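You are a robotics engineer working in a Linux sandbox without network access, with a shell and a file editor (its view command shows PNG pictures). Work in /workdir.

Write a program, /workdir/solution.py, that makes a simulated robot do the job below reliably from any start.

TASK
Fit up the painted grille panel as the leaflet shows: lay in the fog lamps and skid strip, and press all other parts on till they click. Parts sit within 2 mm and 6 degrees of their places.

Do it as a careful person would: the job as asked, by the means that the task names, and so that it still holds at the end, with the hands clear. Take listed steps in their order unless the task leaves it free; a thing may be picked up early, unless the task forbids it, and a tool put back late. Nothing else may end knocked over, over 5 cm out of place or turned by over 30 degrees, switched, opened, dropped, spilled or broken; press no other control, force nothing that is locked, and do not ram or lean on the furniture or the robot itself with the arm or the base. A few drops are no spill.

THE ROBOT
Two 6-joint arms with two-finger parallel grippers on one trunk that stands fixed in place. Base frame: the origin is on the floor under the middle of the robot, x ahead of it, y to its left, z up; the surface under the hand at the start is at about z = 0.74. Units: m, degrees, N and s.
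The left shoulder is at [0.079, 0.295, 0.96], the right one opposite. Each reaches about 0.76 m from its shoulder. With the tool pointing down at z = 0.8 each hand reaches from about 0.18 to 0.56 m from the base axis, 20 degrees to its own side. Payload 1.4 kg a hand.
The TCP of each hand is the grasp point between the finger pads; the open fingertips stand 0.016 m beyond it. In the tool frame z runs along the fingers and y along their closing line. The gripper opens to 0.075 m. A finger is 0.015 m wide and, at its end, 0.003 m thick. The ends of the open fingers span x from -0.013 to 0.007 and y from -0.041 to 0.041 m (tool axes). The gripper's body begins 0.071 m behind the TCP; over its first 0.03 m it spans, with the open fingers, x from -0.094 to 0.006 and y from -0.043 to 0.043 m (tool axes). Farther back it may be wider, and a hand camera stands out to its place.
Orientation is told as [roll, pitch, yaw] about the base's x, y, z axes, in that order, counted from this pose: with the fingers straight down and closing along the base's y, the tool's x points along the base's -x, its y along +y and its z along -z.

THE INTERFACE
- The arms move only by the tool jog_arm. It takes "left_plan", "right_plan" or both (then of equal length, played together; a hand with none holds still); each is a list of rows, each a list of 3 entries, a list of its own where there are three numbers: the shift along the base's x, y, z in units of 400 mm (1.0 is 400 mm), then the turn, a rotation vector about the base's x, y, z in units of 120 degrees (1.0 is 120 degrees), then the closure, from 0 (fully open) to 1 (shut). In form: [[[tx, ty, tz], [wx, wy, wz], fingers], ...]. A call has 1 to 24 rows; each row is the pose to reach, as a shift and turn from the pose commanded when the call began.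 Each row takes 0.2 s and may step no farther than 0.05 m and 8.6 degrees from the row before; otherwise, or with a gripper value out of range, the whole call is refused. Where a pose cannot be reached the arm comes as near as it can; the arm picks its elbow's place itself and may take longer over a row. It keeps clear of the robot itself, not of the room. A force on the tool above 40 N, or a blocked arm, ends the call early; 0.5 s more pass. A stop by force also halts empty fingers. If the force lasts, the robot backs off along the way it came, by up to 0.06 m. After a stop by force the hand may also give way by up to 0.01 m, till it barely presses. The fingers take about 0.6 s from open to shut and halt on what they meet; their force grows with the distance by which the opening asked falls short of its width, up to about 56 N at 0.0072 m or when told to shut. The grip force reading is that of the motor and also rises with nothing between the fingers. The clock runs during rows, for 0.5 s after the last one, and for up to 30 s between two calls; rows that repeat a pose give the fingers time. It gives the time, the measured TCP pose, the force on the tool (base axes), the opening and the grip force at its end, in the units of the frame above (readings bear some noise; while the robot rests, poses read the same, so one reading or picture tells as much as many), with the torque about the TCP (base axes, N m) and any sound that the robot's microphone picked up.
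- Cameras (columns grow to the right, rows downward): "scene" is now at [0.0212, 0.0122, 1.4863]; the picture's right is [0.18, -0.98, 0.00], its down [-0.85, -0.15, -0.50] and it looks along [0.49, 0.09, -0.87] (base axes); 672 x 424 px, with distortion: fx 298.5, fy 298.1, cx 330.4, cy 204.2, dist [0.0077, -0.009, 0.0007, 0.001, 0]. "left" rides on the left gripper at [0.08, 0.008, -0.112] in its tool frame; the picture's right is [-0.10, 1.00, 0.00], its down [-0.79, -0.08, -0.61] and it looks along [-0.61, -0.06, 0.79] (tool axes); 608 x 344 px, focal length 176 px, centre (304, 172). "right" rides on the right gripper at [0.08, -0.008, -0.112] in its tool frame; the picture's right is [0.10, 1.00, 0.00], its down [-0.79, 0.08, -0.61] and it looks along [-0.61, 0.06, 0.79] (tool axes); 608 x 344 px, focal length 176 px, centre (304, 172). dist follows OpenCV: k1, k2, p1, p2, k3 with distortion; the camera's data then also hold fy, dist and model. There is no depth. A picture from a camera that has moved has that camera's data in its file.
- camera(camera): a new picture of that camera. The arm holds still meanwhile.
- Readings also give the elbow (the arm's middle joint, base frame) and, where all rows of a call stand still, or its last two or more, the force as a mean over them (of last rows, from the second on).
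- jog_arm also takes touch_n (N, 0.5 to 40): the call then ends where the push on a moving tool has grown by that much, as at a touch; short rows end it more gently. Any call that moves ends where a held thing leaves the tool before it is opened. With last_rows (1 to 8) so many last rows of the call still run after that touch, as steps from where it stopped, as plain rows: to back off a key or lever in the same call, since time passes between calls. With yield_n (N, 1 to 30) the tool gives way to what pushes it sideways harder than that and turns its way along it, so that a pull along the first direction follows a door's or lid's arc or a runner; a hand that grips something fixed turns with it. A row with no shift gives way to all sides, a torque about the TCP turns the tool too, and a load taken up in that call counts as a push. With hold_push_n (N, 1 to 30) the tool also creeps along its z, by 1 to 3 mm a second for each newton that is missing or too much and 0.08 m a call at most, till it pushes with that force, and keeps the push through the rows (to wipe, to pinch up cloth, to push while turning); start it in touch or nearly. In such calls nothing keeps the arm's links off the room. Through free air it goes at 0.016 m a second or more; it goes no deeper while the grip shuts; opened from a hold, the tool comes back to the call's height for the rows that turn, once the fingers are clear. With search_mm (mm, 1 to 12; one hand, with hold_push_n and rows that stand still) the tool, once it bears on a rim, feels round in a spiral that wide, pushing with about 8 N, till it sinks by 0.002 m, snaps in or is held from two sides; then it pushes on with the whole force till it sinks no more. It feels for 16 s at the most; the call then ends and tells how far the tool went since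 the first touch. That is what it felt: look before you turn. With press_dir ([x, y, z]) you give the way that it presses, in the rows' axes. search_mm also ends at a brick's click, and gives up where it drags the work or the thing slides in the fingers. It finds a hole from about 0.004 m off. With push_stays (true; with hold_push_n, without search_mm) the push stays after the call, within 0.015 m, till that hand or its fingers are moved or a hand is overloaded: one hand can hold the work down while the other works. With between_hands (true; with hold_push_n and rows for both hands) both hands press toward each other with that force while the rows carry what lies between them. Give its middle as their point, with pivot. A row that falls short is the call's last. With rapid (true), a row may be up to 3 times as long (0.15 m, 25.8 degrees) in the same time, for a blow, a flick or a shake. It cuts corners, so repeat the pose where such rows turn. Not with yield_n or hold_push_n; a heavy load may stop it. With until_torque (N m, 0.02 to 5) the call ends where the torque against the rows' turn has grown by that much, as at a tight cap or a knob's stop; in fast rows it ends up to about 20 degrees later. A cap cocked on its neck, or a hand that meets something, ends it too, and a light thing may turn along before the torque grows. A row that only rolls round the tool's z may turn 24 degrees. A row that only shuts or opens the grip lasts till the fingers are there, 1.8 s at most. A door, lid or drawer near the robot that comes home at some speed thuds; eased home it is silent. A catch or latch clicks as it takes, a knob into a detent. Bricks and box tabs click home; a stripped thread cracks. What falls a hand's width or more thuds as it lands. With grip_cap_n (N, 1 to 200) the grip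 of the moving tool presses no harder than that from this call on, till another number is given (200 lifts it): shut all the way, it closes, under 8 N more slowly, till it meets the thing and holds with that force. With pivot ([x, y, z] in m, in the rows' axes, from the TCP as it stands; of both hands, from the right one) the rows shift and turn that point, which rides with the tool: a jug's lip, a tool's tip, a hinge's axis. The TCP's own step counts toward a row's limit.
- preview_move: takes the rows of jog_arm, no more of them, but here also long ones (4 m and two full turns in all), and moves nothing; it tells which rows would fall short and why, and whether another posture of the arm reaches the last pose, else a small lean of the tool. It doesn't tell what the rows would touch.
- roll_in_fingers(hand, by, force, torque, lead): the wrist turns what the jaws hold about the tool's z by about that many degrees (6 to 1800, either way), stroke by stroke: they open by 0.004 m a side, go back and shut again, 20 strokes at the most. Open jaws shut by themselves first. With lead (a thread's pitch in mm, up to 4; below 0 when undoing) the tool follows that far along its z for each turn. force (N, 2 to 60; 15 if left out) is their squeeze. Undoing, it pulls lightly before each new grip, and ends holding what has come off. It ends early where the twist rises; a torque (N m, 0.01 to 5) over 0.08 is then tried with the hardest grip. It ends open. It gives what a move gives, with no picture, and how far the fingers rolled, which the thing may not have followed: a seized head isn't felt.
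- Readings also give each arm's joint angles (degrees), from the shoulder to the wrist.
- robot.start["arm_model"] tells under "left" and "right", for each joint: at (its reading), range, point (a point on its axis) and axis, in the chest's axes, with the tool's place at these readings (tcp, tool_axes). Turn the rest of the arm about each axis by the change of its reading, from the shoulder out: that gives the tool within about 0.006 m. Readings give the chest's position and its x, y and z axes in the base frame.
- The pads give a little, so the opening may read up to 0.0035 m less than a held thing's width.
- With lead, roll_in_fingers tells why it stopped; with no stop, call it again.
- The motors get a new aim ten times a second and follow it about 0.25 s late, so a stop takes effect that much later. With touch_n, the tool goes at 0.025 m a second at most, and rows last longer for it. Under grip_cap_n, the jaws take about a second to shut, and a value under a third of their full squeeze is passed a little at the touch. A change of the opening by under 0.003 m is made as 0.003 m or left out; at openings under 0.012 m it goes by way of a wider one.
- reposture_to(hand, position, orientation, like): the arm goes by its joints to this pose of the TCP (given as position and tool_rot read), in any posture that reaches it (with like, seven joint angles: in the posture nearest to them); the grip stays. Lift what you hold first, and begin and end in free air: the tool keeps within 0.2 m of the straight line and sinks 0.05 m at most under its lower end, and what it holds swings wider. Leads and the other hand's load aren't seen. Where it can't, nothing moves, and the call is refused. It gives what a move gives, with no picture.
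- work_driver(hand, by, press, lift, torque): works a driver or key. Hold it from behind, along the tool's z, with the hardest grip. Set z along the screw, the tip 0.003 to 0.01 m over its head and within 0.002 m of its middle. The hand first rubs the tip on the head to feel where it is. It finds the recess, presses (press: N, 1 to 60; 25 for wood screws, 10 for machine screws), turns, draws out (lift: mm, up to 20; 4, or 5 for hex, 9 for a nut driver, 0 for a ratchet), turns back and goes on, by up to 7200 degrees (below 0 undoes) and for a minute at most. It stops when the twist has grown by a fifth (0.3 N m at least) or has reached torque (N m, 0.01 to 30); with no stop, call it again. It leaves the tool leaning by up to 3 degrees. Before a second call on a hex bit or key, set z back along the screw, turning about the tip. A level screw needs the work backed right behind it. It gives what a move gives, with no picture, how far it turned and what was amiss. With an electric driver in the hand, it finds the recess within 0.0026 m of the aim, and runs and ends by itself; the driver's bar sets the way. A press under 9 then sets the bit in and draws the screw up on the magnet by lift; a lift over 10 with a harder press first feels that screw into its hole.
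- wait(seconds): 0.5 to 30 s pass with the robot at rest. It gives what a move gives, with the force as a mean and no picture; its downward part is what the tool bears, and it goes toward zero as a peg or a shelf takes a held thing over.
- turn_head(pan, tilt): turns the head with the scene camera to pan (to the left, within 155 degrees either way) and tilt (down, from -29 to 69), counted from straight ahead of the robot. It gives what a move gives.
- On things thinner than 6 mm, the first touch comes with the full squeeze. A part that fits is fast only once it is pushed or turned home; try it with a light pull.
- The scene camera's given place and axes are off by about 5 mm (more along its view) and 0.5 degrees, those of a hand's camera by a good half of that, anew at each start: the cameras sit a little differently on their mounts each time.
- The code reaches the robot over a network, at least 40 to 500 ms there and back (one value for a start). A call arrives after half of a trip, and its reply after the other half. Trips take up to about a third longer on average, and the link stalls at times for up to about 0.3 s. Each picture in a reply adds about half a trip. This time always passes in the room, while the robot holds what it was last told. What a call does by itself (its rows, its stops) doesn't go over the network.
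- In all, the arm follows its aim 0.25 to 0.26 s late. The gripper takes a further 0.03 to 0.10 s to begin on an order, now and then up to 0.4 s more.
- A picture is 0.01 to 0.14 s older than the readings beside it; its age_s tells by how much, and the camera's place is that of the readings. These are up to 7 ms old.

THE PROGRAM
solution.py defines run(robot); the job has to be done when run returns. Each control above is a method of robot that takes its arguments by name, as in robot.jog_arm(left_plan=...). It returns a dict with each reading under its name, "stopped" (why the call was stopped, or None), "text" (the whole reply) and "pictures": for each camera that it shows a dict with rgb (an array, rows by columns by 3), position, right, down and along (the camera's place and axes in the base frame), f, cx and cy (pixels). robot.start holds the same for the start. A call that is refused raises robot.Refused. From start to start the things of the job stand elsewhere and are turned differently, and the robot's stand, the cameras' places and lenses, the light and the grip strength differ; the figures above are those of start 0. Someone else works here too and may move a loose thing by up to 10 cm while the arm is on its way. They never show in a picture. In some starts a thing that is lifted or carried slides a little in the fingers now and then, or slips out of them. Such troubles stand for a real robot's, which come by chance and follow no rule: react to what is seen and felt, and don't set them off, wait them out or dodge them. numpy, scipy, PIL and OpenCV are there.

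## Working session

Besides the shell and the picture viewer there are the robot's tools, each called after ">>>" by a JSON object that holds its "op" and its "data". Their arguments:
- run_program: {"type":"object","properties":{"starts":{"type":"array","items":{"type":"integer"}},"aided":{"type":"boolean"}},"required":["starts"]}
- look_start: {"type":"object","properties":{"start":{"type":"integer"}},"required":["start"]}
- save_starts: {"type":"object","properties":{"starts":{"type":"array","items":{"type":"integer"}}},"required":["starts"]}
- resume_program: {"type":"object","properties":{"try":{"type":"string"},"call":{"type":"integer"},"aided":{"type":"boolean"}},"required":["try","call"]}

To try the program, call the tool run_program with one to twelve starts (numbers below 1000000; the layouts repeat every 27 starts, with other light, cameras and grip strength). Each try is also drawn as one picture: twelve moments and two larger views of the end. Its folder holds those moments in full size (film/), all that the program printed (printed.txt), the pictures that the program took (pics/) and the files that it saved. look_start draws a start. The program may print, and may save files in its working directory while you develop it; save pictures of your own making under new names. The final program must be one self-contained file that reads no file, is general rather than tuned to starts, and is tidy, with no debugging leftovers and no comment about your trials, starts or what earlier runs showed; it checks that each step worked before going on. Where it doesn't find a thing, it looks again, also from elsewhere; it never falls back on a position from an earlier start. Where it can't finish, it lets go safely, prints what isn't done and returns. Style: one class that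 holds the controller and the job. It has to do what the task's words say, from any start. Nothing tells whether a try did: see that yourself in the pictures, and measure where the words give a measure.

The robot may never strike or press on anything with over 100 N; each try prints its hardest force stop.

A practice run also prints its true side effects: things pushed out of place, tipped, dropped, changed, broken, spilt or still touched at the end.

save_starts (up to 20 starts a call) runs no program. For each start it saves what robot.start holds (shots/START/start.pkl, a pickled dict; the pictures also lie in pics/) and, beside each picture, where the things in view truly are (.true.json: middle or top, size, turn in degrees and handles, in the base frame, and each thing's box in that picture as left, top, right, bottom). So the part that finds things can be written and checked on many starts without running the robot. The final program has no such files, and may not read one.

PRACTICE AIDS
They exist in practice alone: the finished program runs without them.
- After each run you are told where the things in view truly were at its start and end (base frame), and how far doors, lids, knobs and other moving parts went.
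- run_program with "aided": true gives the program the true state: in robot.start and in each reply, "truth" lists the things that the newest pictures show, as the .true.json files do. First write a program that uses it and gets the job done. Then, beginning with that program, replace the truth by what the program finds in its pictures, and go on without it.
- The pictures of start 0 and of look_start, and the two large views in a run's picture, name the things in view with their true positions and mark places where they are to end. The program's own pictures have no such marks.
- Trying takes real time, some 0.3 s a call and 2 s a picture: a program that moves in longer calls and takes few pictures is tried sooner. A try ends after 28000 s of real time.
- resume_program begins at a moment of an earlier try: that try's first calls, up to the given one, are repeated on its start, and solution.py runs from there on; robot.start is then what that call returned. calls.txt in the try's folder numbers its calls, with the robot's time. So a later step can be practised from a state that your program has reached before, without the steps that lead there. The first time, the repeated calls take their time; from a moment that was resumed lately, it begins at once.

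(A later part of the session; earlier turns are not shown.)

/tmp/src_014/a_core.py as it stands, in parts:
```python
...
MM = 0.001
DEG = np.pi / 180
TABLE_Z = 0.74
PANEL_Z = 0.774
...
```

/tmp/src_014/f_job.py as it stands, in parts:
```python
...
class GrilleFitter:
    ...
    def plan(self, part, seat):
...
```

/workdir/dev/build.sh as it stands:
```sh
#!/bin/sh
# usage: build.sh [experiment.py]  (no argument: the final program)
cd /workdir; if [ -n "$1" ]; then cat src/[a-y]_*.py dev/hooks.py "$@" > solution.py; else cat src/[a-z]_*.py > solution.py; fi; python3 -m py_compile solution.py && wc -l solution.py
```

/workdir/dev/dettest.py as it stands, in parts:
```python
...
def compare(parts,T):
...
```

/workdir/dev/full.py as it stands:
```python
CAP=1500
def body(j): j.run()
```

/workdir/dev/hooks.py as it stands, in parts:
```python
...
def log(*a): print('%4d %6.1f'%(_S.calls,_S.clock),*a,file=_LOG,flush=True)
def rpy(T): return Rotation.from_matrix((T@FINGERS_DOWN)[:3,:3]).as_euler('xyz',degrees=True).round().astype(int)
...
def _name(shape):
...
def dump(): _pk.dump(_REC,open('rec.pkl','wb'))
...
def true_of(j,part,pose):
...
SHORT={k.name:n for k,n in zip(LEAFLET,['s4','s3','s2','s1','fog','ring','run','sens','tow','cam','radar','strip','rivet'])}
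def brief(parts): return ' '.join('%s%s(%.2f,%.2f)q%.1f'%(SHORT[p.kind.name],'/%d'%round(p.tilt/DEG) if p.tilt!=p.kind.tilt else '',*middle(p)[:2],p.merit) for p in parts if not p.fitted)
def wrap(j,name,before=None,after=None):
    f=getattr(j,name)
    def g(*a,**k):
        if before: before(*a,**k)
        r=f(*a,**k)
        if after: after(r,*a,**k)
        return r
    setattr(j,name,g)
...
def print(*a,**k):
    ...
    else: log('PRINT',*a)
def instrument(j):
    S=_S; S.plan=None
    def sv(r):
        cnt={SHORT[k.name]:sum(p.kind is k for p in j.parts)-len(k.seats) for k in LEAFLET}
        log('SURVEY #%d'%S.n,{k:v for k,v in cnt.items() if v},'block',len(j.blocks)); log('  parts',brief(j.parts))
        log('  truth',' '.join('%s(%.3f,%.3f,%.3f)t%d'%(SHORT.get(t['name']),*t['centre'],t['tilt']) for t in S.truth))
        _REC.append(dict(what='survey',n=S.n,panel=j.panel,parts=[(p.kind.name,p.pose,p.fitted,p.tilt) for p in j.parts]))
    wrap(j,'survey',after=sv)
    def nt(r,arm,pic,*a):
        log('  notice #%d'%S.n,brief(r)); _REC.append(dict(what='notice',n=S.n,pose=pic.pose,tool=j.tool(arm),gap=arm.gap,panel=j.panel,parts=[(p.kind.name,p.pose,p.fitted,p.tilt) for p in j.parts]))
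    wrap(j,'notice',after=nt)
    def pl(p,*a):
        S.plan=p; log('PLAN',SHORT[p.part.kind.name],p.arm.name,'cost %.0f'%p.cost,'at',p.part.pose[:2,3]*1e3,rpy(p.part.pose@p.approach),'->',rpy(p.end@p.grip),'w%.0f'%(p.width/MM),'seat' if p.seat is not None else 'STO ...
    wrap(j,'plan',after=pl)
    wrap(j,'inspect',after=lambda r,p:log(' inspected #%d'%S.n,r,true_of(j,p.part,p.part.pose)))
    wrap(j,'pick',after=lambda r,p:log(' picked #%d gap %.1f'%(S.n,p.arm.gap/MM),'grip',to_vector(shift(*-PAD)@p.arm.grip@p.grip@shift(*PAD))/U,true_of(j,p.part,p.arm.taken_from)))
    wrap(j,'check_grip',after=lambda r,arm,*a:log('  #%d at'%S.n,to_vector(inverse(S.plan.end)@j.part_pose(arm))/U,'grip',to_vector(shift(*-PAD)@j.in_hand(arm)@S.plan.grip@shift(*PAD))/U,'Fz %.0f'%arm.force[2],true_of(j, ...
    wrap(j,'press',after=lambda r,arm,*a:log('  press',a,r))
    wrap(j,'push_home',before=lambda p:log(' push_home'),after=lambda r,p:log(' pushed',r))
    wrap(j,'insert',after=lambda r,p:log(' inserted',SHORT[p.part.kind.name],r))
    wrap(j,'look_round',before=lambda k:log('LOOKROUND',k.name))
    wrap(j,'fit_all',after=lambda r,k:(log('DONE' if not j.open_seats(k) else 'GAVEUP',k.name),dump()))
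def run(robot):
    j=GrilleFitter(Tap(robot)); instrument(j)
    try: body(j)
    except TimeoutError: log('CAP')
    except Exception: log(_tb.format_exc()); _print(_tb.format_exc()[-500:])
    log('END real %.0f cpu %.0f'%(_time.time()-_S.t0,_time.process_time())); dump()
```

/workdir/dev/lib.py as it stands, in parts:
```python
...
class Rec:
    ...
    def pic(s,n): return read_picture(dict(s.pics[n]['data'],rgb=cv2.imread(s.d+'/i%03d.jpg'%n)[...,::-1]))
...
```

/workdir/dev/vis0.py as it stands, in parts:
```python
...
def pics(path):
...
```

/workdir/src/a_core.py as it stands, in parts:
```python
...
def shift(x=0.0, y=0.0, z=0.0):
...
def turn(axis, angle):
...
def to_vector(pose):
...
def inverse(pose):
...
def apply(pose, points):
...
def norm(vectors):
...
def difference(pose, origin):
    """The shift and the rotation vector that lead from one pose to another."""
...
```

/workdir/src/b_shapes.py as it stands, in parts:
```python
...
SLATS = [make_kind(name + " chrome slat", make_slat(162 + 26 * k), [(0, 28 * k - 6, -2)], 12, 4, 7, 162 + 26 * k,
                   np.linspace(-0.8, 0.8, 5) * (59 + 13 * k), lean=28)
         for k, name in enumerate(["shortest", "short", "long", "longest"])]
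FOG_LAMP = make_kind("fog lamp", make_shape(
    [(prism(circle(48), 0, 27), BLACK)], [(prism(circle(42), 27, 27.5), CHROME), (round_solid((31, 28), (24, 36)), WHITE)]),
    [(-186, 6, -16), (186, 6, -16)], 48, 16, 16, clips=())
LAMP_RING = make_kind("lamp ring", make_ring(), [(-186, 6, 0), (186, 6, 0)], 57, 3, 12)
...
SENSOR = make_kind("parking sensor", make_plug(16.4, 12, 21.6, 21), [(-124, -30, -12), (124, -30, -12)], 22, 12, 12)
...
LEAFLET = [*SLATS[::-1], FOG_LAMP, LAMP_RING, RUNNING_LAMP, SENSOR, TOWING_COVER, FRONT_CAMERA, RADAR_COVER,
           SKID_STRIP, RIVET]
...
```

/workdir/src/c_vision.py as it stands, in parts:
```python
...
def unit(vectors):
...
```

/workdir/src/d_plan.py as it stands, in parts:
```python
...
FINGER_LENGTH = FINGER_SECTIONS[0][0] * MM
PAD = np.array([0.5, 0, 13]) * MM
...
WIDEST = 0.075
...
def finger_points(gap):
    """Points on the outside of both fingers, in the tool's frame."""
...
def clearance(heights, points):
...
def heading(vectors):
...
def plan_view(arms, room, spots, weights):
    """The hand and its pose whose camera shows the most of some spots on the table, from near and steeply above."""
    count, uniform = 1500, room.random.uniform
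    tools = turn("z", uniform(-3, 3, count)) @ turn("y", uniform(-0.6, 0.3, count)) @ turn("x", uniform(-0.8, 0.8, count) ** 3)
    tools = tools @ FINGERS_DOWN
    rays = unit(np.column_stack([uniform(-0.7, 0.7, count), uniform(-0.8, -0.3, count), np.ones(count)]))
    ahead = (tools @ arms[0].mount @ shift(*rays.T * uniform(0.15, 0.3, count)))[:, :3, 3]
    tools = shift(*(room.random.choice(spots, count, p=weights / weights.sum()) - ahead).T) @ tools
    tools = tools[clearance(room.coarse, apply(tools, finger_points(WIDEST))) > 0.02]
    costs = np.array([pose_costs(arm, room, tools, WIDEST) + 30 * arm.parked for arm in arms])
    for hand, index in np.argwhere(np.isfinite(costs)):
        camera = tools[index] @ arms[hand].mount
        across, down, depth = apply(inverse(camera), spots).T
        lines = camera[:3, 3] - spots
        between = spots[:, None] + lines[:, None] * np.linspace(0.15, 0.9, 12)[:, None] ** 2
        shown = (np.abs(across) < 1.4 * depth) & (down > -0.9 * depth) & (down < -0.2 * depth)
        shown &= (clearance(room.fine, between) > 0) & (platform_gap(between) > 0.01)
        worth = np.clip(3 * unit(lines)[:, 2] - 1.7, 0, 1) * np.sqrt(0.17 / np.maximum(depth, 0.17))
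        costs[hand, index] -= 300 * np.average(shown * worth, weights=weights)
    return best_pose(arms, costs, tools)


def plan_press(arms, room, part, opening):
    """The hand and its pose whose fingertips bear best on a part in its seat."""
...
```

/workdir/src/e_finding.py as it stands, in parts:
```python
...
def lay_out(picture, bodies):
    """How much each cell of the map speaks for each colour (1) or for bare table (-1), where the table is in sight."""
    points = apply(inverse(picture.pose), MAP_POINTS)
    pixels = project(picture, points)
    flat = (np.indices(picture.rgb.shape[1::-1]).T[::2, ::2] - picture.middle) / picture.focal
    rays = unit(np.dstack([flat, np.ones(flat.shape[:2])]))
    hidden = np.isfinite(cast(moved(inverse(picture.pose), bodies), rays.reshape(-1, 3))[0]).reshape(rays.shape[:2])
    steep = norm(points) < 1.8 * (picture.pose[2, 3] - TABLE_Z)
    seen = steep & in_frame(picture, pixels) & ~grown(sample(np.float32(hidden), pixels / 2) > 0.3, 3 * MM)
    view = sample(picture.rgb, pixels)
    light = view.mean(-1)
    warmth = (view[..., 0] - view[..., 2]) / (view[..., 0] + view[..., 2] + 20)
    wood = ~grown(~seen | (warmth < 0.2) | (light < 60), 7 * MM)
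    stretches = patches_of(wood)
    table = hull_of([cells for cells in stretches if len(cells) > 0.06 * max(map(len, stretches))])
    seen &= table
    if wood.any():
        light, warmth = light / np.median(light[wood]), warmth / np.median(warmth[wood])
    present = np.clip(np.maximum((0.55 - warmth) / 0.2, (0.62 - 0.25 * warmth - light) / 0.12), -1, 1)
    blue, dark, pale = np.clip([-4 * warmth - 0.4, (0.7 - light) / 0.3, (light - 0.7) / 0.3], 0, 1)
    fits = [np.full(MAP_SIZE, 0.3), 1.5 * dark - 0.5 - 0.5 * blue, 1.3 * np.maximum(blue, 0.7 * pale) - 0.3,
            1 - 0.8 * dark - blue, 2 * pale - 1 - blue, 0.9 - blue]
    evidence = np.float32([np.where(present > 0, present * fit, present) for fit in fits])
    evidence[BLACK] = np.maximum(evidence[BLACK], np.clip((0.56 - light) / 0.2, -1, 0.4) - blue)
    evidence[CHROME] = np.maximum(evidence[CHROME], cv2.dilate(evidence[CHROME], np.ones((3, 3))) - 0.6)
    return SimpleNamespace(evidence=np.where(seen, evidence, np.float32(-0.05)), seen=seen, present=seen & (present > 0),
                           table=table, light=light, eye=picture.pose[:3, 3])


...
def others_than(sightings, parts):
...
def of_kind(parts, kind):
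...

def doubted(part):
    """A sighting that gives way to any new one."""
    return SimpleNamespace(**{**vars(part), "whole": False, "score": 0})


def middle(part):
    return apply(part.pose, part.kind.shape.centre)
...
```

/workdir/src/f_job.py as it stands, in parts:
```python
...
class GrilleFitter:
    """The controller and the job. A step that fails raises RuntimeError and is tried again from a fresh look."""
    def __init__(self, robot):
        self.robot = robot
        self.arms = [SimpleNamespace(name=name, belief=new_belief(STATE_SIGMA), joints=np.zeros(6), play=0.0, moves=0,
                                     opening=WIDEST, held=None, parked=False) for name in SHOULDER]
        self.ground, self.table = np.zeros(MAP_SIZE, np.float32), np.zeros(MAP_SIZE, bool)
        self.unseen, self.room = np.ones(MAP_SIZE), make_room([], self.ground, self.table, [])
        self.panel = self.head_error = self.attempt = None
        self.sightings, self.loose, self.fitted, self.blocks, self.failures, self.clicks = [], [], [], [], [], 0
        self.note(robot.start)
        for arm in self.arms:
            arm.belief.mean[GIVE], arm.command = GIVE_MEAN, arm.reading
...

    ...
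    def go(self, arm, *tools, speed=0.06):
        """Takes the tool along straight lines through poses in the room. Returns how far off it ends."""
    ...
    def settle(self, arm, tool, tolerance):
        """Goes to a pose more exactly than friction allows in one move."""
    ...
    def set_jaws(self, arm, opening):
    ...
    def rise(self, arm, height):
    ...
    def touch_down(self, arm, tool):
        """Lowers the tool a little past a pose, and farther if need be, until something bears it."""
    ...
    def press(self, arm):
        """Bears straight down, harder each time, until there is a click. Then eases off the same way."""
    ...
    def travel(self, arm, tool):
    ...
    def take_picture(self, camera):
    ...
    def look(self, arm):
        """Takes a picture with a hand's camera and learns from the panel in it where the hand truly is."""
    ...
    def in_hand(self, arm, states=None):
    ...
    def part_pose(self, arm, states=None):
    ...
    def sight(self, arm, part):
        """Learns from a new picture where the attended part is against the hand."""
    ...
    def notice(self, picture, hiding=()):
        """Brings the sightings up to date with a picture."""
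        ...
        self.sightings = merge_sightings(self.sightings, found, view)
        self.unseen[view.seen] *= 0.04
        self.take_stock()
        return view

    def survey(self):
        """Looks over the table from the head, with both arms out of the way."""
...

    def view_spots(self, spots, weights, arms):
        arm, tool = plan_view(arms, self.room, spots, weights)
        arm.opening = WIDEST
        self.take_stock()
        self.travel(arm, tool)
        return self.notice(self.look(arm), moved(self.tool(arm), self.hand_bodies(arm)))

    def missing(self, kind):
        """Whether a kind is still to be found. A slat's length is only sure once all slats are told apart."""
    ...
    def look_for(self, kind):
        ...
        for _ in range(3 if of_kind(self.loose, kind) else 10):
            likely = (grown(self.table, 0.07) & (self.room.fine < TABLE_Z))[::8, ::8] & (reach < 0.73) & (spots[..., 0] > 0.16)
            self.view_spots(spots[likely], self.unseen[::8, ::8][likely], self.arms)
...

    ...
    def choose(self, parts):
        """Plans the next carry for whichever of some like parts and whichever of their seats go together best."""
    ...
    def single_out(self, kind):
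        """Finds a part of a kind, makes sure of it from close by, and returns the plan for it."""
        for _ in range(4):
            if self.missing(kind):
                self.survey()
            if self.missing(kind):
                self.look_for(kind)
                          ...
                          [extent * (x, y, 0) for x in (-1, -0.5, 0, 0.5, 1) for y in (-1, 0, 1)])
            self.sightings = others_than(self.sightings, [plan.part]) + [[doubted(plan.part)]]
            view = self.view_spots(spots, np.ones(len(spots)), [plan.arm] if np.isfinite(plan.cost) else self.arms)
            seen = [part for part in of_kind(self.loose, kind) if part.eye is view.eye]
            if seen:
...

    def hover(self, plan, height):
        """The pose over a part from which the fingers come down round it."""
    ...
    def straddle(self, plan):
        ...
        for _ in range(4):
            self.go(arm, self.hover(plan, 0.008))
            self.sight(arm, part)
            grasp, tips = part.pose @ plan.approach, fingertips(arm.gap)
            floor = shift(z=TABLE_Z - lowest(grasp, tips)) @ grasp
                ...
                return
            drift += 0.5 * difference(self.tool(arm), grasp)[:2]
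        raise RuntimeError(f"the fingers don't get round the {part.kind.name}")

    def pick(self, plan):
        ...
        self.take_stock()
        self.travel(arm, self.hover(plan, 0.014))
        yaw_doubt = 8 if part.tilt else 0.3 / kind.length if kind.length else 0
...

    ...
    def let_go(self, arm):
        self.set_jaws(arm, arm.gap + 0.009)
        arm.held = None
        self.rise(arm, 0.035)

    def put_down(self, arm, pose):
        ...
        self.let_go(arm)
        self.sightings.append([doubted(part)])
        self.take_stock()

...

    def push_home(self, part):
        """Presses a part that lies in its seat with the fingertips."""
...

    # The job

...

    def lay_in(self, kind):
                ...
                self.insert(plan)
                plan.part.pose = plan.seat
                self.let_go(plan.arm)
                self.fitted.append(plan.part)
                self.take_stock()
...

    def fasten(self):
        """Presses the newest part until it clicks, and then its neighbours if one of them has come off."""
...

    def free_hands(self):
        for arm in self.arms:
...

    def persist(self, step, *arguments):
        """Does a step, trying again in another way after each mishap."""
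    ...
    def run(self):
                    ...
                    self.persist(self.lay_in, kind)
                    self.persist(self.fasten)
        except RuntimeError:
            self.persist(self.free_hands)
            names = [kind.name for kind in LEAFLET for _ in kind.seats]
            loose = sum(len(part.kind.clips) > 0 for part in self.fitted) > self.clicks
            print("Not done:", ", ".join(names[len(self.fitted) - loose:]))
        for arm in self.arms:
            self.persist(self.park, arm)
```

```bash
cd /workdir && python3 - <<'E'
def edit(p,*pairs):
    s=open(p).read()
    for a,b in pairs:
        assert s.count(a)==1,(a,s.count(a))
        s=s.replace(a,b)
    open(p,'w').write(s)
open('/workdir/dev/ed.py','w').write('''def edit(p,*pairs):
    p='/workdir/'+p; s=open(p).read()
    for a,b in pairs:
        assert s.count(a)==1,(a,s.count(a))
        s=s.replace(a,b)
    open(p,'w').write(s)
def swap(p,first,after,new):
    p='/workdir/'+p; s=open(p).read(); a=s.index(first); b=s.index(after,a+1) if after else len(s)
    open(p,'w').write(s[:a]+new+s[b:])
''')
exec(open('/workdir/dev/ed.py').read())
edit('src/e_finding.py',('''def doubted(part):
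    """A sighting that gives way to any new one."""
    return SimpleNamespace(**{**vars(part), "whole": False, "score": 0})


''',''),("    seen &= table\n","    scanned, seen = seen, seen & table\n"),("table=table, light=light,","scanned=scanned, table=table, light=light,"))
edit('src/d_plan.py',("    tools = tools[clearance(room.coarse, apply(tools, finger_points(WIDEST))) > 0.02]\n","    tools = tools[clearance(np.maximum(room.coarse, PANEL_Z), apply(tools, finger_points(WIDEST))) > 0.02]\n"))
edit('src/f_job.py',
("        self.panel = self.head_error = self.attempt = None\n","        self.panel, self.head_error, self.attempt = None, None, (\"head\", shift())\n"),
("self.unseen[view.seen] *= 0.04","self.unseen[view.scanned] *= 0.04"),
("(self.room.fine < TABLE_Z))","(self.room.coarse < TABLE_Z + MM))"),
('''    def view_spots(self, spots, weights, arms):
''','''    def view_spots(self, spots, weights, arms, doubted=()):
        """Takes a hand's camera over some spots. Doubted parts count only if they are seen anew."""
'''),
('''        self.travel(arm, tool)
        return self.notice(''','''        self.travel(arm, tool)
        self.sightings = others_than(self.sightings, doubted)
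        return self.notice('''),
('''        for _ in range(4):
            if self.missing(kind):
                self.survey()
''','''        surveyed = False
        for _ in range(5):
            if self.missing(kind) and not surveyed:
                self.survey()
                surveyed = True
'''),
('''            self.sightings = others_than(self.sightings, [plan.part]) + [[doubted(plan.part)]]
            view = self.view_spots(spots, np.ones(len(spots)), [plan.arm] if np.isfinite(plan.cost) else self.arms)
''','''            view = self.view_spots(spots, np.ones(len(spots)), [plan.arm] if plan.cost < 200 else self.arms, [plan.part])
'''),
("self.sightings.append([doubted(part)])","self.sightings.append([part])"),
('''            self.go(arm, self.hover(plan, 0.008))
            self.sight(arm, part)
''','''            self.sight(arm, part)
'''),
('''            drift += 0.5 * difference(self.tool(arm), grasp)[:2]
''','''            drift += 0.5 * difference(self.tool(arm), grasp)[:2]
            self.go(arm, self.hover(plan, 0.008))
'''),
("self.travel(arm, self.hover(plan, 0.014))","self.travel(arm, self.hover(plan, 0.011))"),
('''        self.set_jaws(arm, arm.gap + 0.009)
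        arm.held = None
''','''        arm.held = None
        self.set_jaws(arm, arm.gap + 0.009)
'''),
('''                plan.part.pose = plan.seat
                self.let_go(plan.arm)
''','''                plan.part.pose, plan.arm.held = plan.seat, None
'''),
('''                    self.persist(self.fasten)
''','''                    self.persist(self.free_hands)
                    self.persist(self.push_home, self.fitted[-1])
'''),
('''            loose = sum(len(part.kind.clips) > 0 for part in self.fitted) > self.clicks
            print("Not done:", ", ".join(names[len(self.fitted) - loose:]))
''','''            print("Not done:", ", ".join(names[len(self.fitted) - self.click_due():]))
'''))
swap('src/f_job.py','    def fasten','    def free_hands','')
swap('src/f_job.py','    def push_home','    # The job','''    def click_due(self):
        return self.clicks < sum(len(part.kind.clips) > 0 for part in self.fitted)

    def push_home(self, part):
        """Presses a part that lies in its seat with the fingertips, unless it is fast or only to be laid in."""
        if self.click_due():
            opening = 0.047 if part.kind is LAMP_RING else 0.0
            arm, tool = plan_press(self.arms, self.room, part, opening)
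            arm.opening = opening
            self.travel(arm, shift(z=0.014) @ tool)
            self.look(arm)
            self.settle(arm, shift(z=0.009) @ tool, 2 * MM)
            self.touch_down(arm, tool)
            self.press(arm)
            self.rise(arm, 0.02)
        if self.click_due():
            raise RuntimeError(f"the {part.kind.name} didn't click")

''')
swap('dev/hooks.py','def brief','def wrap','''def brief(parts): return ' '.join('%s%s(%.2f,%.2f)%s%.1f'%(SHORT[p.kind.name],'/%d'%round(p.tilt/DEG) if p.tilt!=p.kind.tilt else '',*middle(p)[:2],'w' if p.whole else 'p',p.worth) for p in parts)
def ang(T): return 'L%.0f/%.0f'%(np.arccos(min(-T[2,2],1))/DEG,np.arcsin(T[2,1])/DEG)
''')
swap('dev/hooks.py','def instrument','def run','''def instrument(j):
    S=_S; S.plan=None
    def state(): return dict(panel=j.panel,parts=[(p.kind.name,p.pose,f,p.tilt) for f,L in ((True,j.fitted),(False,j.loose)) for p in L])
    def sv(r):
        cnt={SHORT[k.name]:len(of_kind(j.loose+j.fitted,k))-len(k.seats) for k in LEAFLET}
        log('SURVEY #%d'%S.n,{k:v for k,v in cnt.items() if v},'extra',len(j.sightings)-len(j.loose),'block',len(j.blocks)); log('  parts',brief(j.loose))
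        log('  truth',' '.join('%s(%.3f,%.3f,%.3f)t%d'%(SHORT.get(t['name']),*t['centre'],t['tilt']) for t in S.truth))
    wrap(j,'survey',after=sv)
    def nt(v,pic,hiding=()):
        log('  notice #%d'%S.n,brief([p for p in j.loose if p.eye is v.eye]),'| extra',brief([m[0] for m in others_than(j.sightings,j.loose) if m[0].eye is v.eye]))
        _REC.append(dict(what='notice',n=S.n,pose=pic.pose,hiding=[(_name(s),p) for s,p in hiding],**state()))
    wrap(j,'notice',after=nt)
    def pl(p,*a):
        S.plan=p; log('PLAN',SHORT[p.part.kind.name],p.arm.name,'cost %.0f'%p.cost,'at',p.part.pose[:2,3]*1e3,rpy(p.part.pose@p.approach),'->',rpy(p.end@p.grip),'w%.0f'%(p.width/MM),'seat' if p.seat is not None else 'STOP %s'%(p.end[:2,3]*1e3),'#%d'%S.n,true_of(j,p.part,p.part.pose))
    wrap(j,'single_out',after=pl)
    wrap(j,'sight',after=lambda r,arm,p:arm.held or log('  sight #%d'%S.n,to_vector(shift(*-PAD)@inverse(j.tool(arm))@p.pose@S.plan.approach@shift(*PAD))/U,true_of(j,p,p.pose)))
    wrap(j,'pick',after=lambda r,p:log(' picked #%d gap %.1f'%(S.n,p.arm.gap/MM),'grip',to_vector(shift(*-PAD)@j.in_hand(p.arm)@p.grip@shift(*PAD))/U,true_of(j,p.part,p.arm.taken_from)))
    wrap(j,'check_grip',after=lambda r,arm,*a:log('  #%d at'%S.n,to_vector(inverse(S.plan.end)@j.part_pose(arm))/U,'Fz %.0f'%arm.force[2],true_of(j,arm.held,S.plan.end)))
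    _jog=j.jog; S.F=[]
    def jg(arm,*a): _jog(arm,*a); S.F.append(round(float(norm(arm.force))))
    j.jog=jg
    wrap(j,'press',before=lambda arm:S.F.clear(),after=lambda r,arm:log('  press',SHORT[j.fitted[-1].kind.name],arm.name,ang(j.tool(arm)),S.F,'NOCLICK' if j.click_due() else 'ok'))
    wrap(j,'insert',after=lambda r,p:(log(' inserted',SHORT[p.part.kind.name]),dump()))
    wrap(j,'look_for',before=lambda k:log('LOOKROUND',k.name))
''')
edit('dev/hooks.py',("    log('END real %.0f cpu %.0f'%(_time.time()-_S.t0,_time.process_time())); dump()","    log('END fitted %d clicks %d fails %d real %.0f cpu %.0f'%(len(j.fitted),j.clicks,len(j.failures),_time.time()-_S.t0,_time.process_time())); dump()"))
open('/workdir/dev/full.py','w').write("CAP=2400\ndef body(j): j.run(); j.take_picture('scene')\n")
E
cat > dev/rs.sh <<'E'
#!/bin/sh
# usage: rs.sh runfolder -> only troubles, with the plan they belong to
/workdir/dev/rd.sh $1 | sed -E 's/Trouble: //; s/stopped in row [0-9]+ \((left|right) hand\): //; s/the (left|right) arm was held up //; s/\(the readings.*//' | awk '/PLAN/{p=$0; sub(/^ *[0-9]+ [0-9.]+ PLAN /,"",p); sub(/ true-ref.*/,"",p)} /picked|inserted| press |LOOKROUND|SURVEY| sight /{s=$3" "$4} /PLAN/{s="plan"} /#[0-9]+ at /{s="at "$3} /PRINT/{sub(/PRINT /,""); print $0" <"s"> "p; p=""} /LOOKROUND|END|Error|pop|thud/{print}' | cut -c1-210
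E
cat > /tmp/t.py <<'E'
exec(open('/workdir/dev/dettest.py').read())
LAY=pickle.load(open('/workdir/dev/layouts.pkl','rb'))
for st in map(int,sys.argv[1:]):
    R=Rec('014_start%d'%st); r=start(st); r['text']=''
    class Rob:
        start=r; Refused=KeyError
        def turn_head(s,**k): return r
        def camera(s,camera): return dict(text='',pictures=dict(scene=dict(R.pics[1]['data'],rgb=cv2.imread(R.d+'/i001.jpg')[...,::-1])))
    j=GrilleFitter(Rob())
    for a in j.arms: a.parked=True
    t=time.time(); j.survey(); 
    print(st,'%.1fs'%(time.time()-t),len(j.sightings),len(j.loose),[x for x in compare(j.loose,LAY[st][1]) if 'extra rivet' not in x],'partial',[SHORT[p.kind.name] for p in j.loose if not p.whole],'min worth %.2f'%min(p.worth for p in j.loose))
    for kind in (SLATS[3],FOG_LAMP,SENSOR):
        if of_kind(j.loose,kind):
            t=time.time(); plan=j.choose(of_kind(j.loose,kind)); t1=time.time()
            extent = np.array([max(kind.length, kind.width), kind.width, 0]) / 2 + 0.02
            spots = apply(shift(*middle(plan.part)[:2], TABLE_Z + 0.01) @ turn("z", heading(plan.part.pose[:, 0])),[extent * (x, y, 0) for x in (-1, -0.5, 0, 0.5, 1) for y in (-1, 0, 1)])
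            arm,T=plan_view([plan.arm],j.room,spots,np.ones(15)); c=apply(inverse(T@arm.mount),middle(plan.part)); e=(T@arm.mount)[:3,3]-middle(plan.part)
            plan.part.pose=plan.seat if plan.seat is not None else j.panel@kind.seats[0]; t2=time.time(); a2,T2=plan_press(j.arms,j.room,plan.part,0.)
            print('   ',kind.name,'%.1f %.1f'%(t1-t,t2-t1),T[:3,3],rpy(T),'px',(176*c[:2]/c[2]+[304,172]).round(),'d%.2f'%c[2],'elev %.0f'%(np.arcsin(unit(e)[2])/DEG),'press',rpy(T2),apply(inverse(plan.part.pose)@T2,[0,0,FINGER_LENGTH])*1e3)
E
(OMP_NUM_THREADS=1 timeout 500 python3 /tmp/t.py 1 2 3 5 6 9 > /tmp/p1.txt 2>&1 & OMP_NUM_THREADS=1 timeout 500 python3 /tmp/t.py 10 12 13 16 18 22 > /tmp/p2.txt 2>&1; wait); cat /tmp/p1.txt /tmp/p2.txt
```

```text
1 5.0s 19 19 [] partial ['fog', 's1', 's3'] min worth 0.57
    longest chrome slat 0.3 0.1 [0.35 0.01 0.87] [  2   9 -14] px [310.  59.] d0.21 elev 84 press [  0   0 129] [-0.  0. 14.]
Traceback (most recent call last):
  File "/tmp/t.py", line 19, in <module>
    plan.part.pose=plan.seat if plan.seat is not None else j.panel@kind.seats[0]; t2=time.time(); a2,T2=plan_press(j.arms,j.room,plan.part,0.)
                                                                                                        ~~~~~~~~~~^^^^^^^^^^^^^^^^^^^^^^^^^^^^
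  File "/tmp/_all.py", line 649, in plan_press
    return best_pose(arms, costs, tools)
  File "/tmp/_all.py", line 609, in best_pose
    hand, index = np.unravel_index(np.argmin(costs), np.shape(costs))
                                   ~~~~~~~~~^^^^^^^
ValueError: attempt to get argmin of an empty sequence
10 5.2s 20 20 [] partial ['ring', 's1', 's3', 'rivet'] min worth 0.58
    longest chrome slat 0.3 0.0 [0.23 0.12 0.89] [  0   1 154] px [266.  99.] d0.24 elev 72 press [  0 -20  26] [36.85  4.07 15.71]
Traceback (most recent call last):
  File "/tmp/t.py", line 19, in <module>
    plan.part.pose=plan.seat if plan.seat is not None else j.panel@kind.seats[0]; t2=time.time(); a2,T2=plan_press(j.arms,j.room,plan.part,0.)
                                                                                                        ~~~~~~~~~~^^^^^^^^^^^^^^^^^^^^^^^^^^^^
  File "/tmp/_all.py", line 649, in plan_press
    return best_pose(arms, costs, tools)
  File "/tmp/_all.py", line 609, in best_pose
    hand, index = np.unravel_index(np.argmin(costs), np.shape(costs))
                                   ~~~~~~~~~^^^^^^^
ValueError: attempt to get argmin of an empty sequence
```

```bash
cd /workdir && sed -i 's/FOG_LAMP,SENSOR/LAMP_RING,SENSOR/' /tmp/t.py && (OMP_NUM_THREADS=1 timeout 500 python3 /tmp/t.py 1 2 3 5 6 9 > /tmp/p1.txt 2>&1 & OMP_NUM_THREADS=1 timeout 500 python3 /tmp/t.py 10 12 13 16 18 22 > /tmp/p2.txt 2>&1; wait); cat /tmp/p1.txt /tmp/p2.txt | cut -c1-150; dev/build.sh dev/full.py
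```

```text
1 5.1s 19 19 [] partial ['fog', 's1', 's3'] min worth 0.57
    longest chrome slat 0.3 0.1 [0.35 0.01 0.87] [  2   9 -14] px [310.  59.] d0.21 elev 84 press [  0   0 129] [-0.  0. 14.]
    lamp ring 0.4 0.1 [0.42 0.14 0.84] [ 0 -3 28] px [325.  86.] d0.18 elev 74 press [   0    0 -141] [-0.  -0.  17.5]
    parking sensor 0.4 0.1 [ 0.4  -0.35  0.82] [ 0  2 39] px [312.  93.] d0.17 elev 79 press [  0   0 -21] [-0.  0. 21.]
2 5.0s 22 18 [] partial ['fog', 'tow', 'fog'] min worth 0.59
    longest chrome slat 0.3 0.1 [0.35 0.09 0.84] [ 0 13 26] px [334.  90.] d0.20 elev 83 press [  0 -20 -25] [-76.05   4.07  15.71]
    lamp ring 0.4 0.1 [0.44 0.47 0.88] [  0  -5 -44] px [299.  82.] d0.22 elev 74 press [0 0 5] [-0.   0.  17.5]
    parking sensor 0.4 0.1 [ 0.45 -0.23  0.83] [  0  -7 108] px [312.  79.] d0.17 elev 73 press [0 0 5] [ 0.  0. 21.]
3 5.0s 19 19 ['miss fog'] partial ['sens', 'run', 'rivet'] min worth 0.65
    longest chrome slat 0.3 0.1 [0.41 0.22 0.86] [0 8 8] px [305.  68.] d0.20 elev 89 press [  0 -28 -24] [-76.19   3.82  16.35]
    lamp ring 0.4 0.1 [0.52 0.45 0.83] [ 0 -4 67] px [276.  84.] d0.18 elev 73 press [   0    0 -114] [ 0.  -0.  17.5]
    parking sensor 0.3 0.0 [ 0.58 -0.23  0.82] [  0  11 123] px [212.  98.] d0.18 elev 65 press [  0   0 -84] [ 0.  0. 21.]
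5 5.3s 21 20 ['yaw cam 13'] partial ['ring', 'cam', 's1', 's2'] min worth 0.50
    longest chrome slat 0.2 0.1 [0.28 0.06 0.86] [ -1   8 161] px [253.  88.] d0.21 elev 75 press [  0 -32  31] [76.28  3.67 16.65]
    lamp ring 0.3 0.1 [0.42 0.19 0.86] [   0   15 -130] px [281.  86.] d0.22 elev 81 press [ 0  4 91] [ 3.48  0.   17.74]
    parking sensor 0.4 0.1 [ 0.41 -0.19  0.82] [  0   6 -26] px [241.  75.] d0.16 elev 73 press [  0   0 121] [-0.  0. 21.]
6 5.0s 20 20 [] partial ['cam'] min worth 0.44
    longest chrome slat 0.3 0.0 [0.24 0.08 0.86] [ -1   8 161] px [252.  82.] d0.21 elev 75 press [  0 -24  56] [35.24  2.28 16.03]
    lamp ring 0.3 0.1 [0.45 0.29 0.88] [  0  -5 -44] px [299.  82.] d0.22 elev 74 press [   0    0 -124] [ 0.  -0.  17.5]
    parking sensor 0.3 0.1 [ 0.35 -0.45  0.82] [ 0  2 39] px [312.  93.] d0.17 elev 79 press [ 0  0 -4] [ 0.  0. 21.]
9 5.2s 21 19 ['low s4 0.45', 'low cam 0.46'] partial [] min worth 0.64
    longest chrome slat 0.2 0.1 [0.43 0.11 0.88] [ 3 -4 -1] px [311.  58.] d0.20 elev 80 press [  0 -36 -16] [-77.35   3.91  16.94]
    lamp ring 0.3 0.1 [0.48 0.3  0.88] [   0   -3 -103] px [328.  85.] d0.23 elev 74 press [  0  12 104] [ 4.72  1.27 18.54]
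    parking sensor 0.3 0.0 [ 0.55 -0.27  0.83] [  0  -7 108] px [314.  81.] d0.17 elev 72 press [  0   8 134] [ 3.5  3.5 21.7]
10 5.1s 20 20 [] partial ['ring', 's1', 's3', 'rivet'] min worth 0.58
    longest chrome slat 0.3 0.0 [0.23 0.12 0.89] [  0   1 154] px [266.  99.] d0.24 elev 72 press [  0 -20  26] [36.85  4.07 15.71]
    lamp ring 0.3 0.0 [0.57 0.13 0.85] [   7   11 -128] px [326.  80.] d0.20 elev 78 press [ 0  0 41] [-0.   0.  17.5]
    parking sensor 0.4 0.1 [ 0.39 -0.18  0.81] [  0   6 -26] px [242.  75.] d0.16 elev 73 press [ 0  0 26] [-0.  0. 21.]
12 4.5s 19 18 ['miss s4', 'miss s3*'] partial ['rivet', 'rivet', 'tow', 's1', 'fog', 'rivet'] min worth 0.57
    lamp ring 0.4 0.1 [0.4  0.39 0.88] [  0  -5 -44] px [299.  82.] d0.22 elev 74 press [  0   0 -25] [ 0.   0.  17.5]
    parking sensor 0.4 0.0 [ 0.55 -0.19  0.83] [  0  -7 108] px [314.  82.] d0.17 elev 72 press [  0   0 -25] [ 0.  0. 21.]
13 5.4s 20 19 [] partial ['ring', 's1'] min worth 0.74
    longest chrome slat 0.3 0.0 [0.3  0.11 0.88] [  3  16 -27] px [413.  62.] d0.23 elev 57 press [  0 -24  57] [74.44  2.28 16.03]
    lamp ring 0.3 0.1 [0.45 0.39 0.87] [  0   0 -41] px [366.  87.] d0.22 elev 69 press [ 0  0 42] [ 0.   0.  17.5]
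    parking sensor 0.4 0.1 [ 0.4  -0.22  0.82] [ 0  2 39] px [314.  93.] d0.17 elev 78 press [ 0  0 42] [-0. -0. 21.]
16 4.8s 18 18 [] partial ['s1', 's2', 'strip'] min worth 0.61
    longest chrome slat 0.3 0.0 [0.28 0.13 0.92] [  7   2 -20] px [352.  76.] d0.26 elev 68 press [  0 -20  25] [-2.35  4.07 15.71]
    lamp ring 0.4 0.1 [0.39 0.33 0.88] [  0  -5 -44] px [299.  82.] d0.22 elev 74 press [  0   0 -95] [ 0.   0.  17.5]
    parking sensor 0.4 0.1 [ 0.45 -0.34  0.82] [  0   6 -26] px [243.  75.] d0.16 elev 73 press [ 0  0 85] [ 0.  0. 21.]
18 4.5s 18 18 ['miss s4', 'miss s2', 'miss cam', 'extra s2 0.66'] partial ['s1', 'fog', 's2'] min worth 0.46
    lamp ring 0.4 0.1 [0.5  0.42 0.88] [  0  -5 -44] px [299.  82.] d0.22 elev 74 press [ 0  0 50] [-0.   0.  17.5]
    parking sensor 0.4 0.1 [ 0.45 -0.28  0.83] [  0  -7 108] px [310.  77.] d0.17 elev 74 press [ 0  0 50] [-0.  0. 21.]
22 4.8s 20 20 [] partial ['ring', 's3'] min worth 0.51
    longest chrome slat 0.2 0.1 [0.32 0.04 0.88] [  2   0 166] px [303.  75.] d0.22 elev 81 press [  0 -36   2] [78.4   4.05 16.94]
    lamp ring 0.2 0.0 [0.62 0.38 0.93] [-27   8 110] px [320.  85.] d0.28 elev 66 press [  0 -24 -43] [ 3.23  3.23 19.53]
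    parking sensor 0.3 0.1 [ 0.49 -0.23  0.81] [  0   6 -26] px [251.  77.] d0.16 elev 75 press [  0   0 122] [-0. -0. 21.]
1535 solution.py
```

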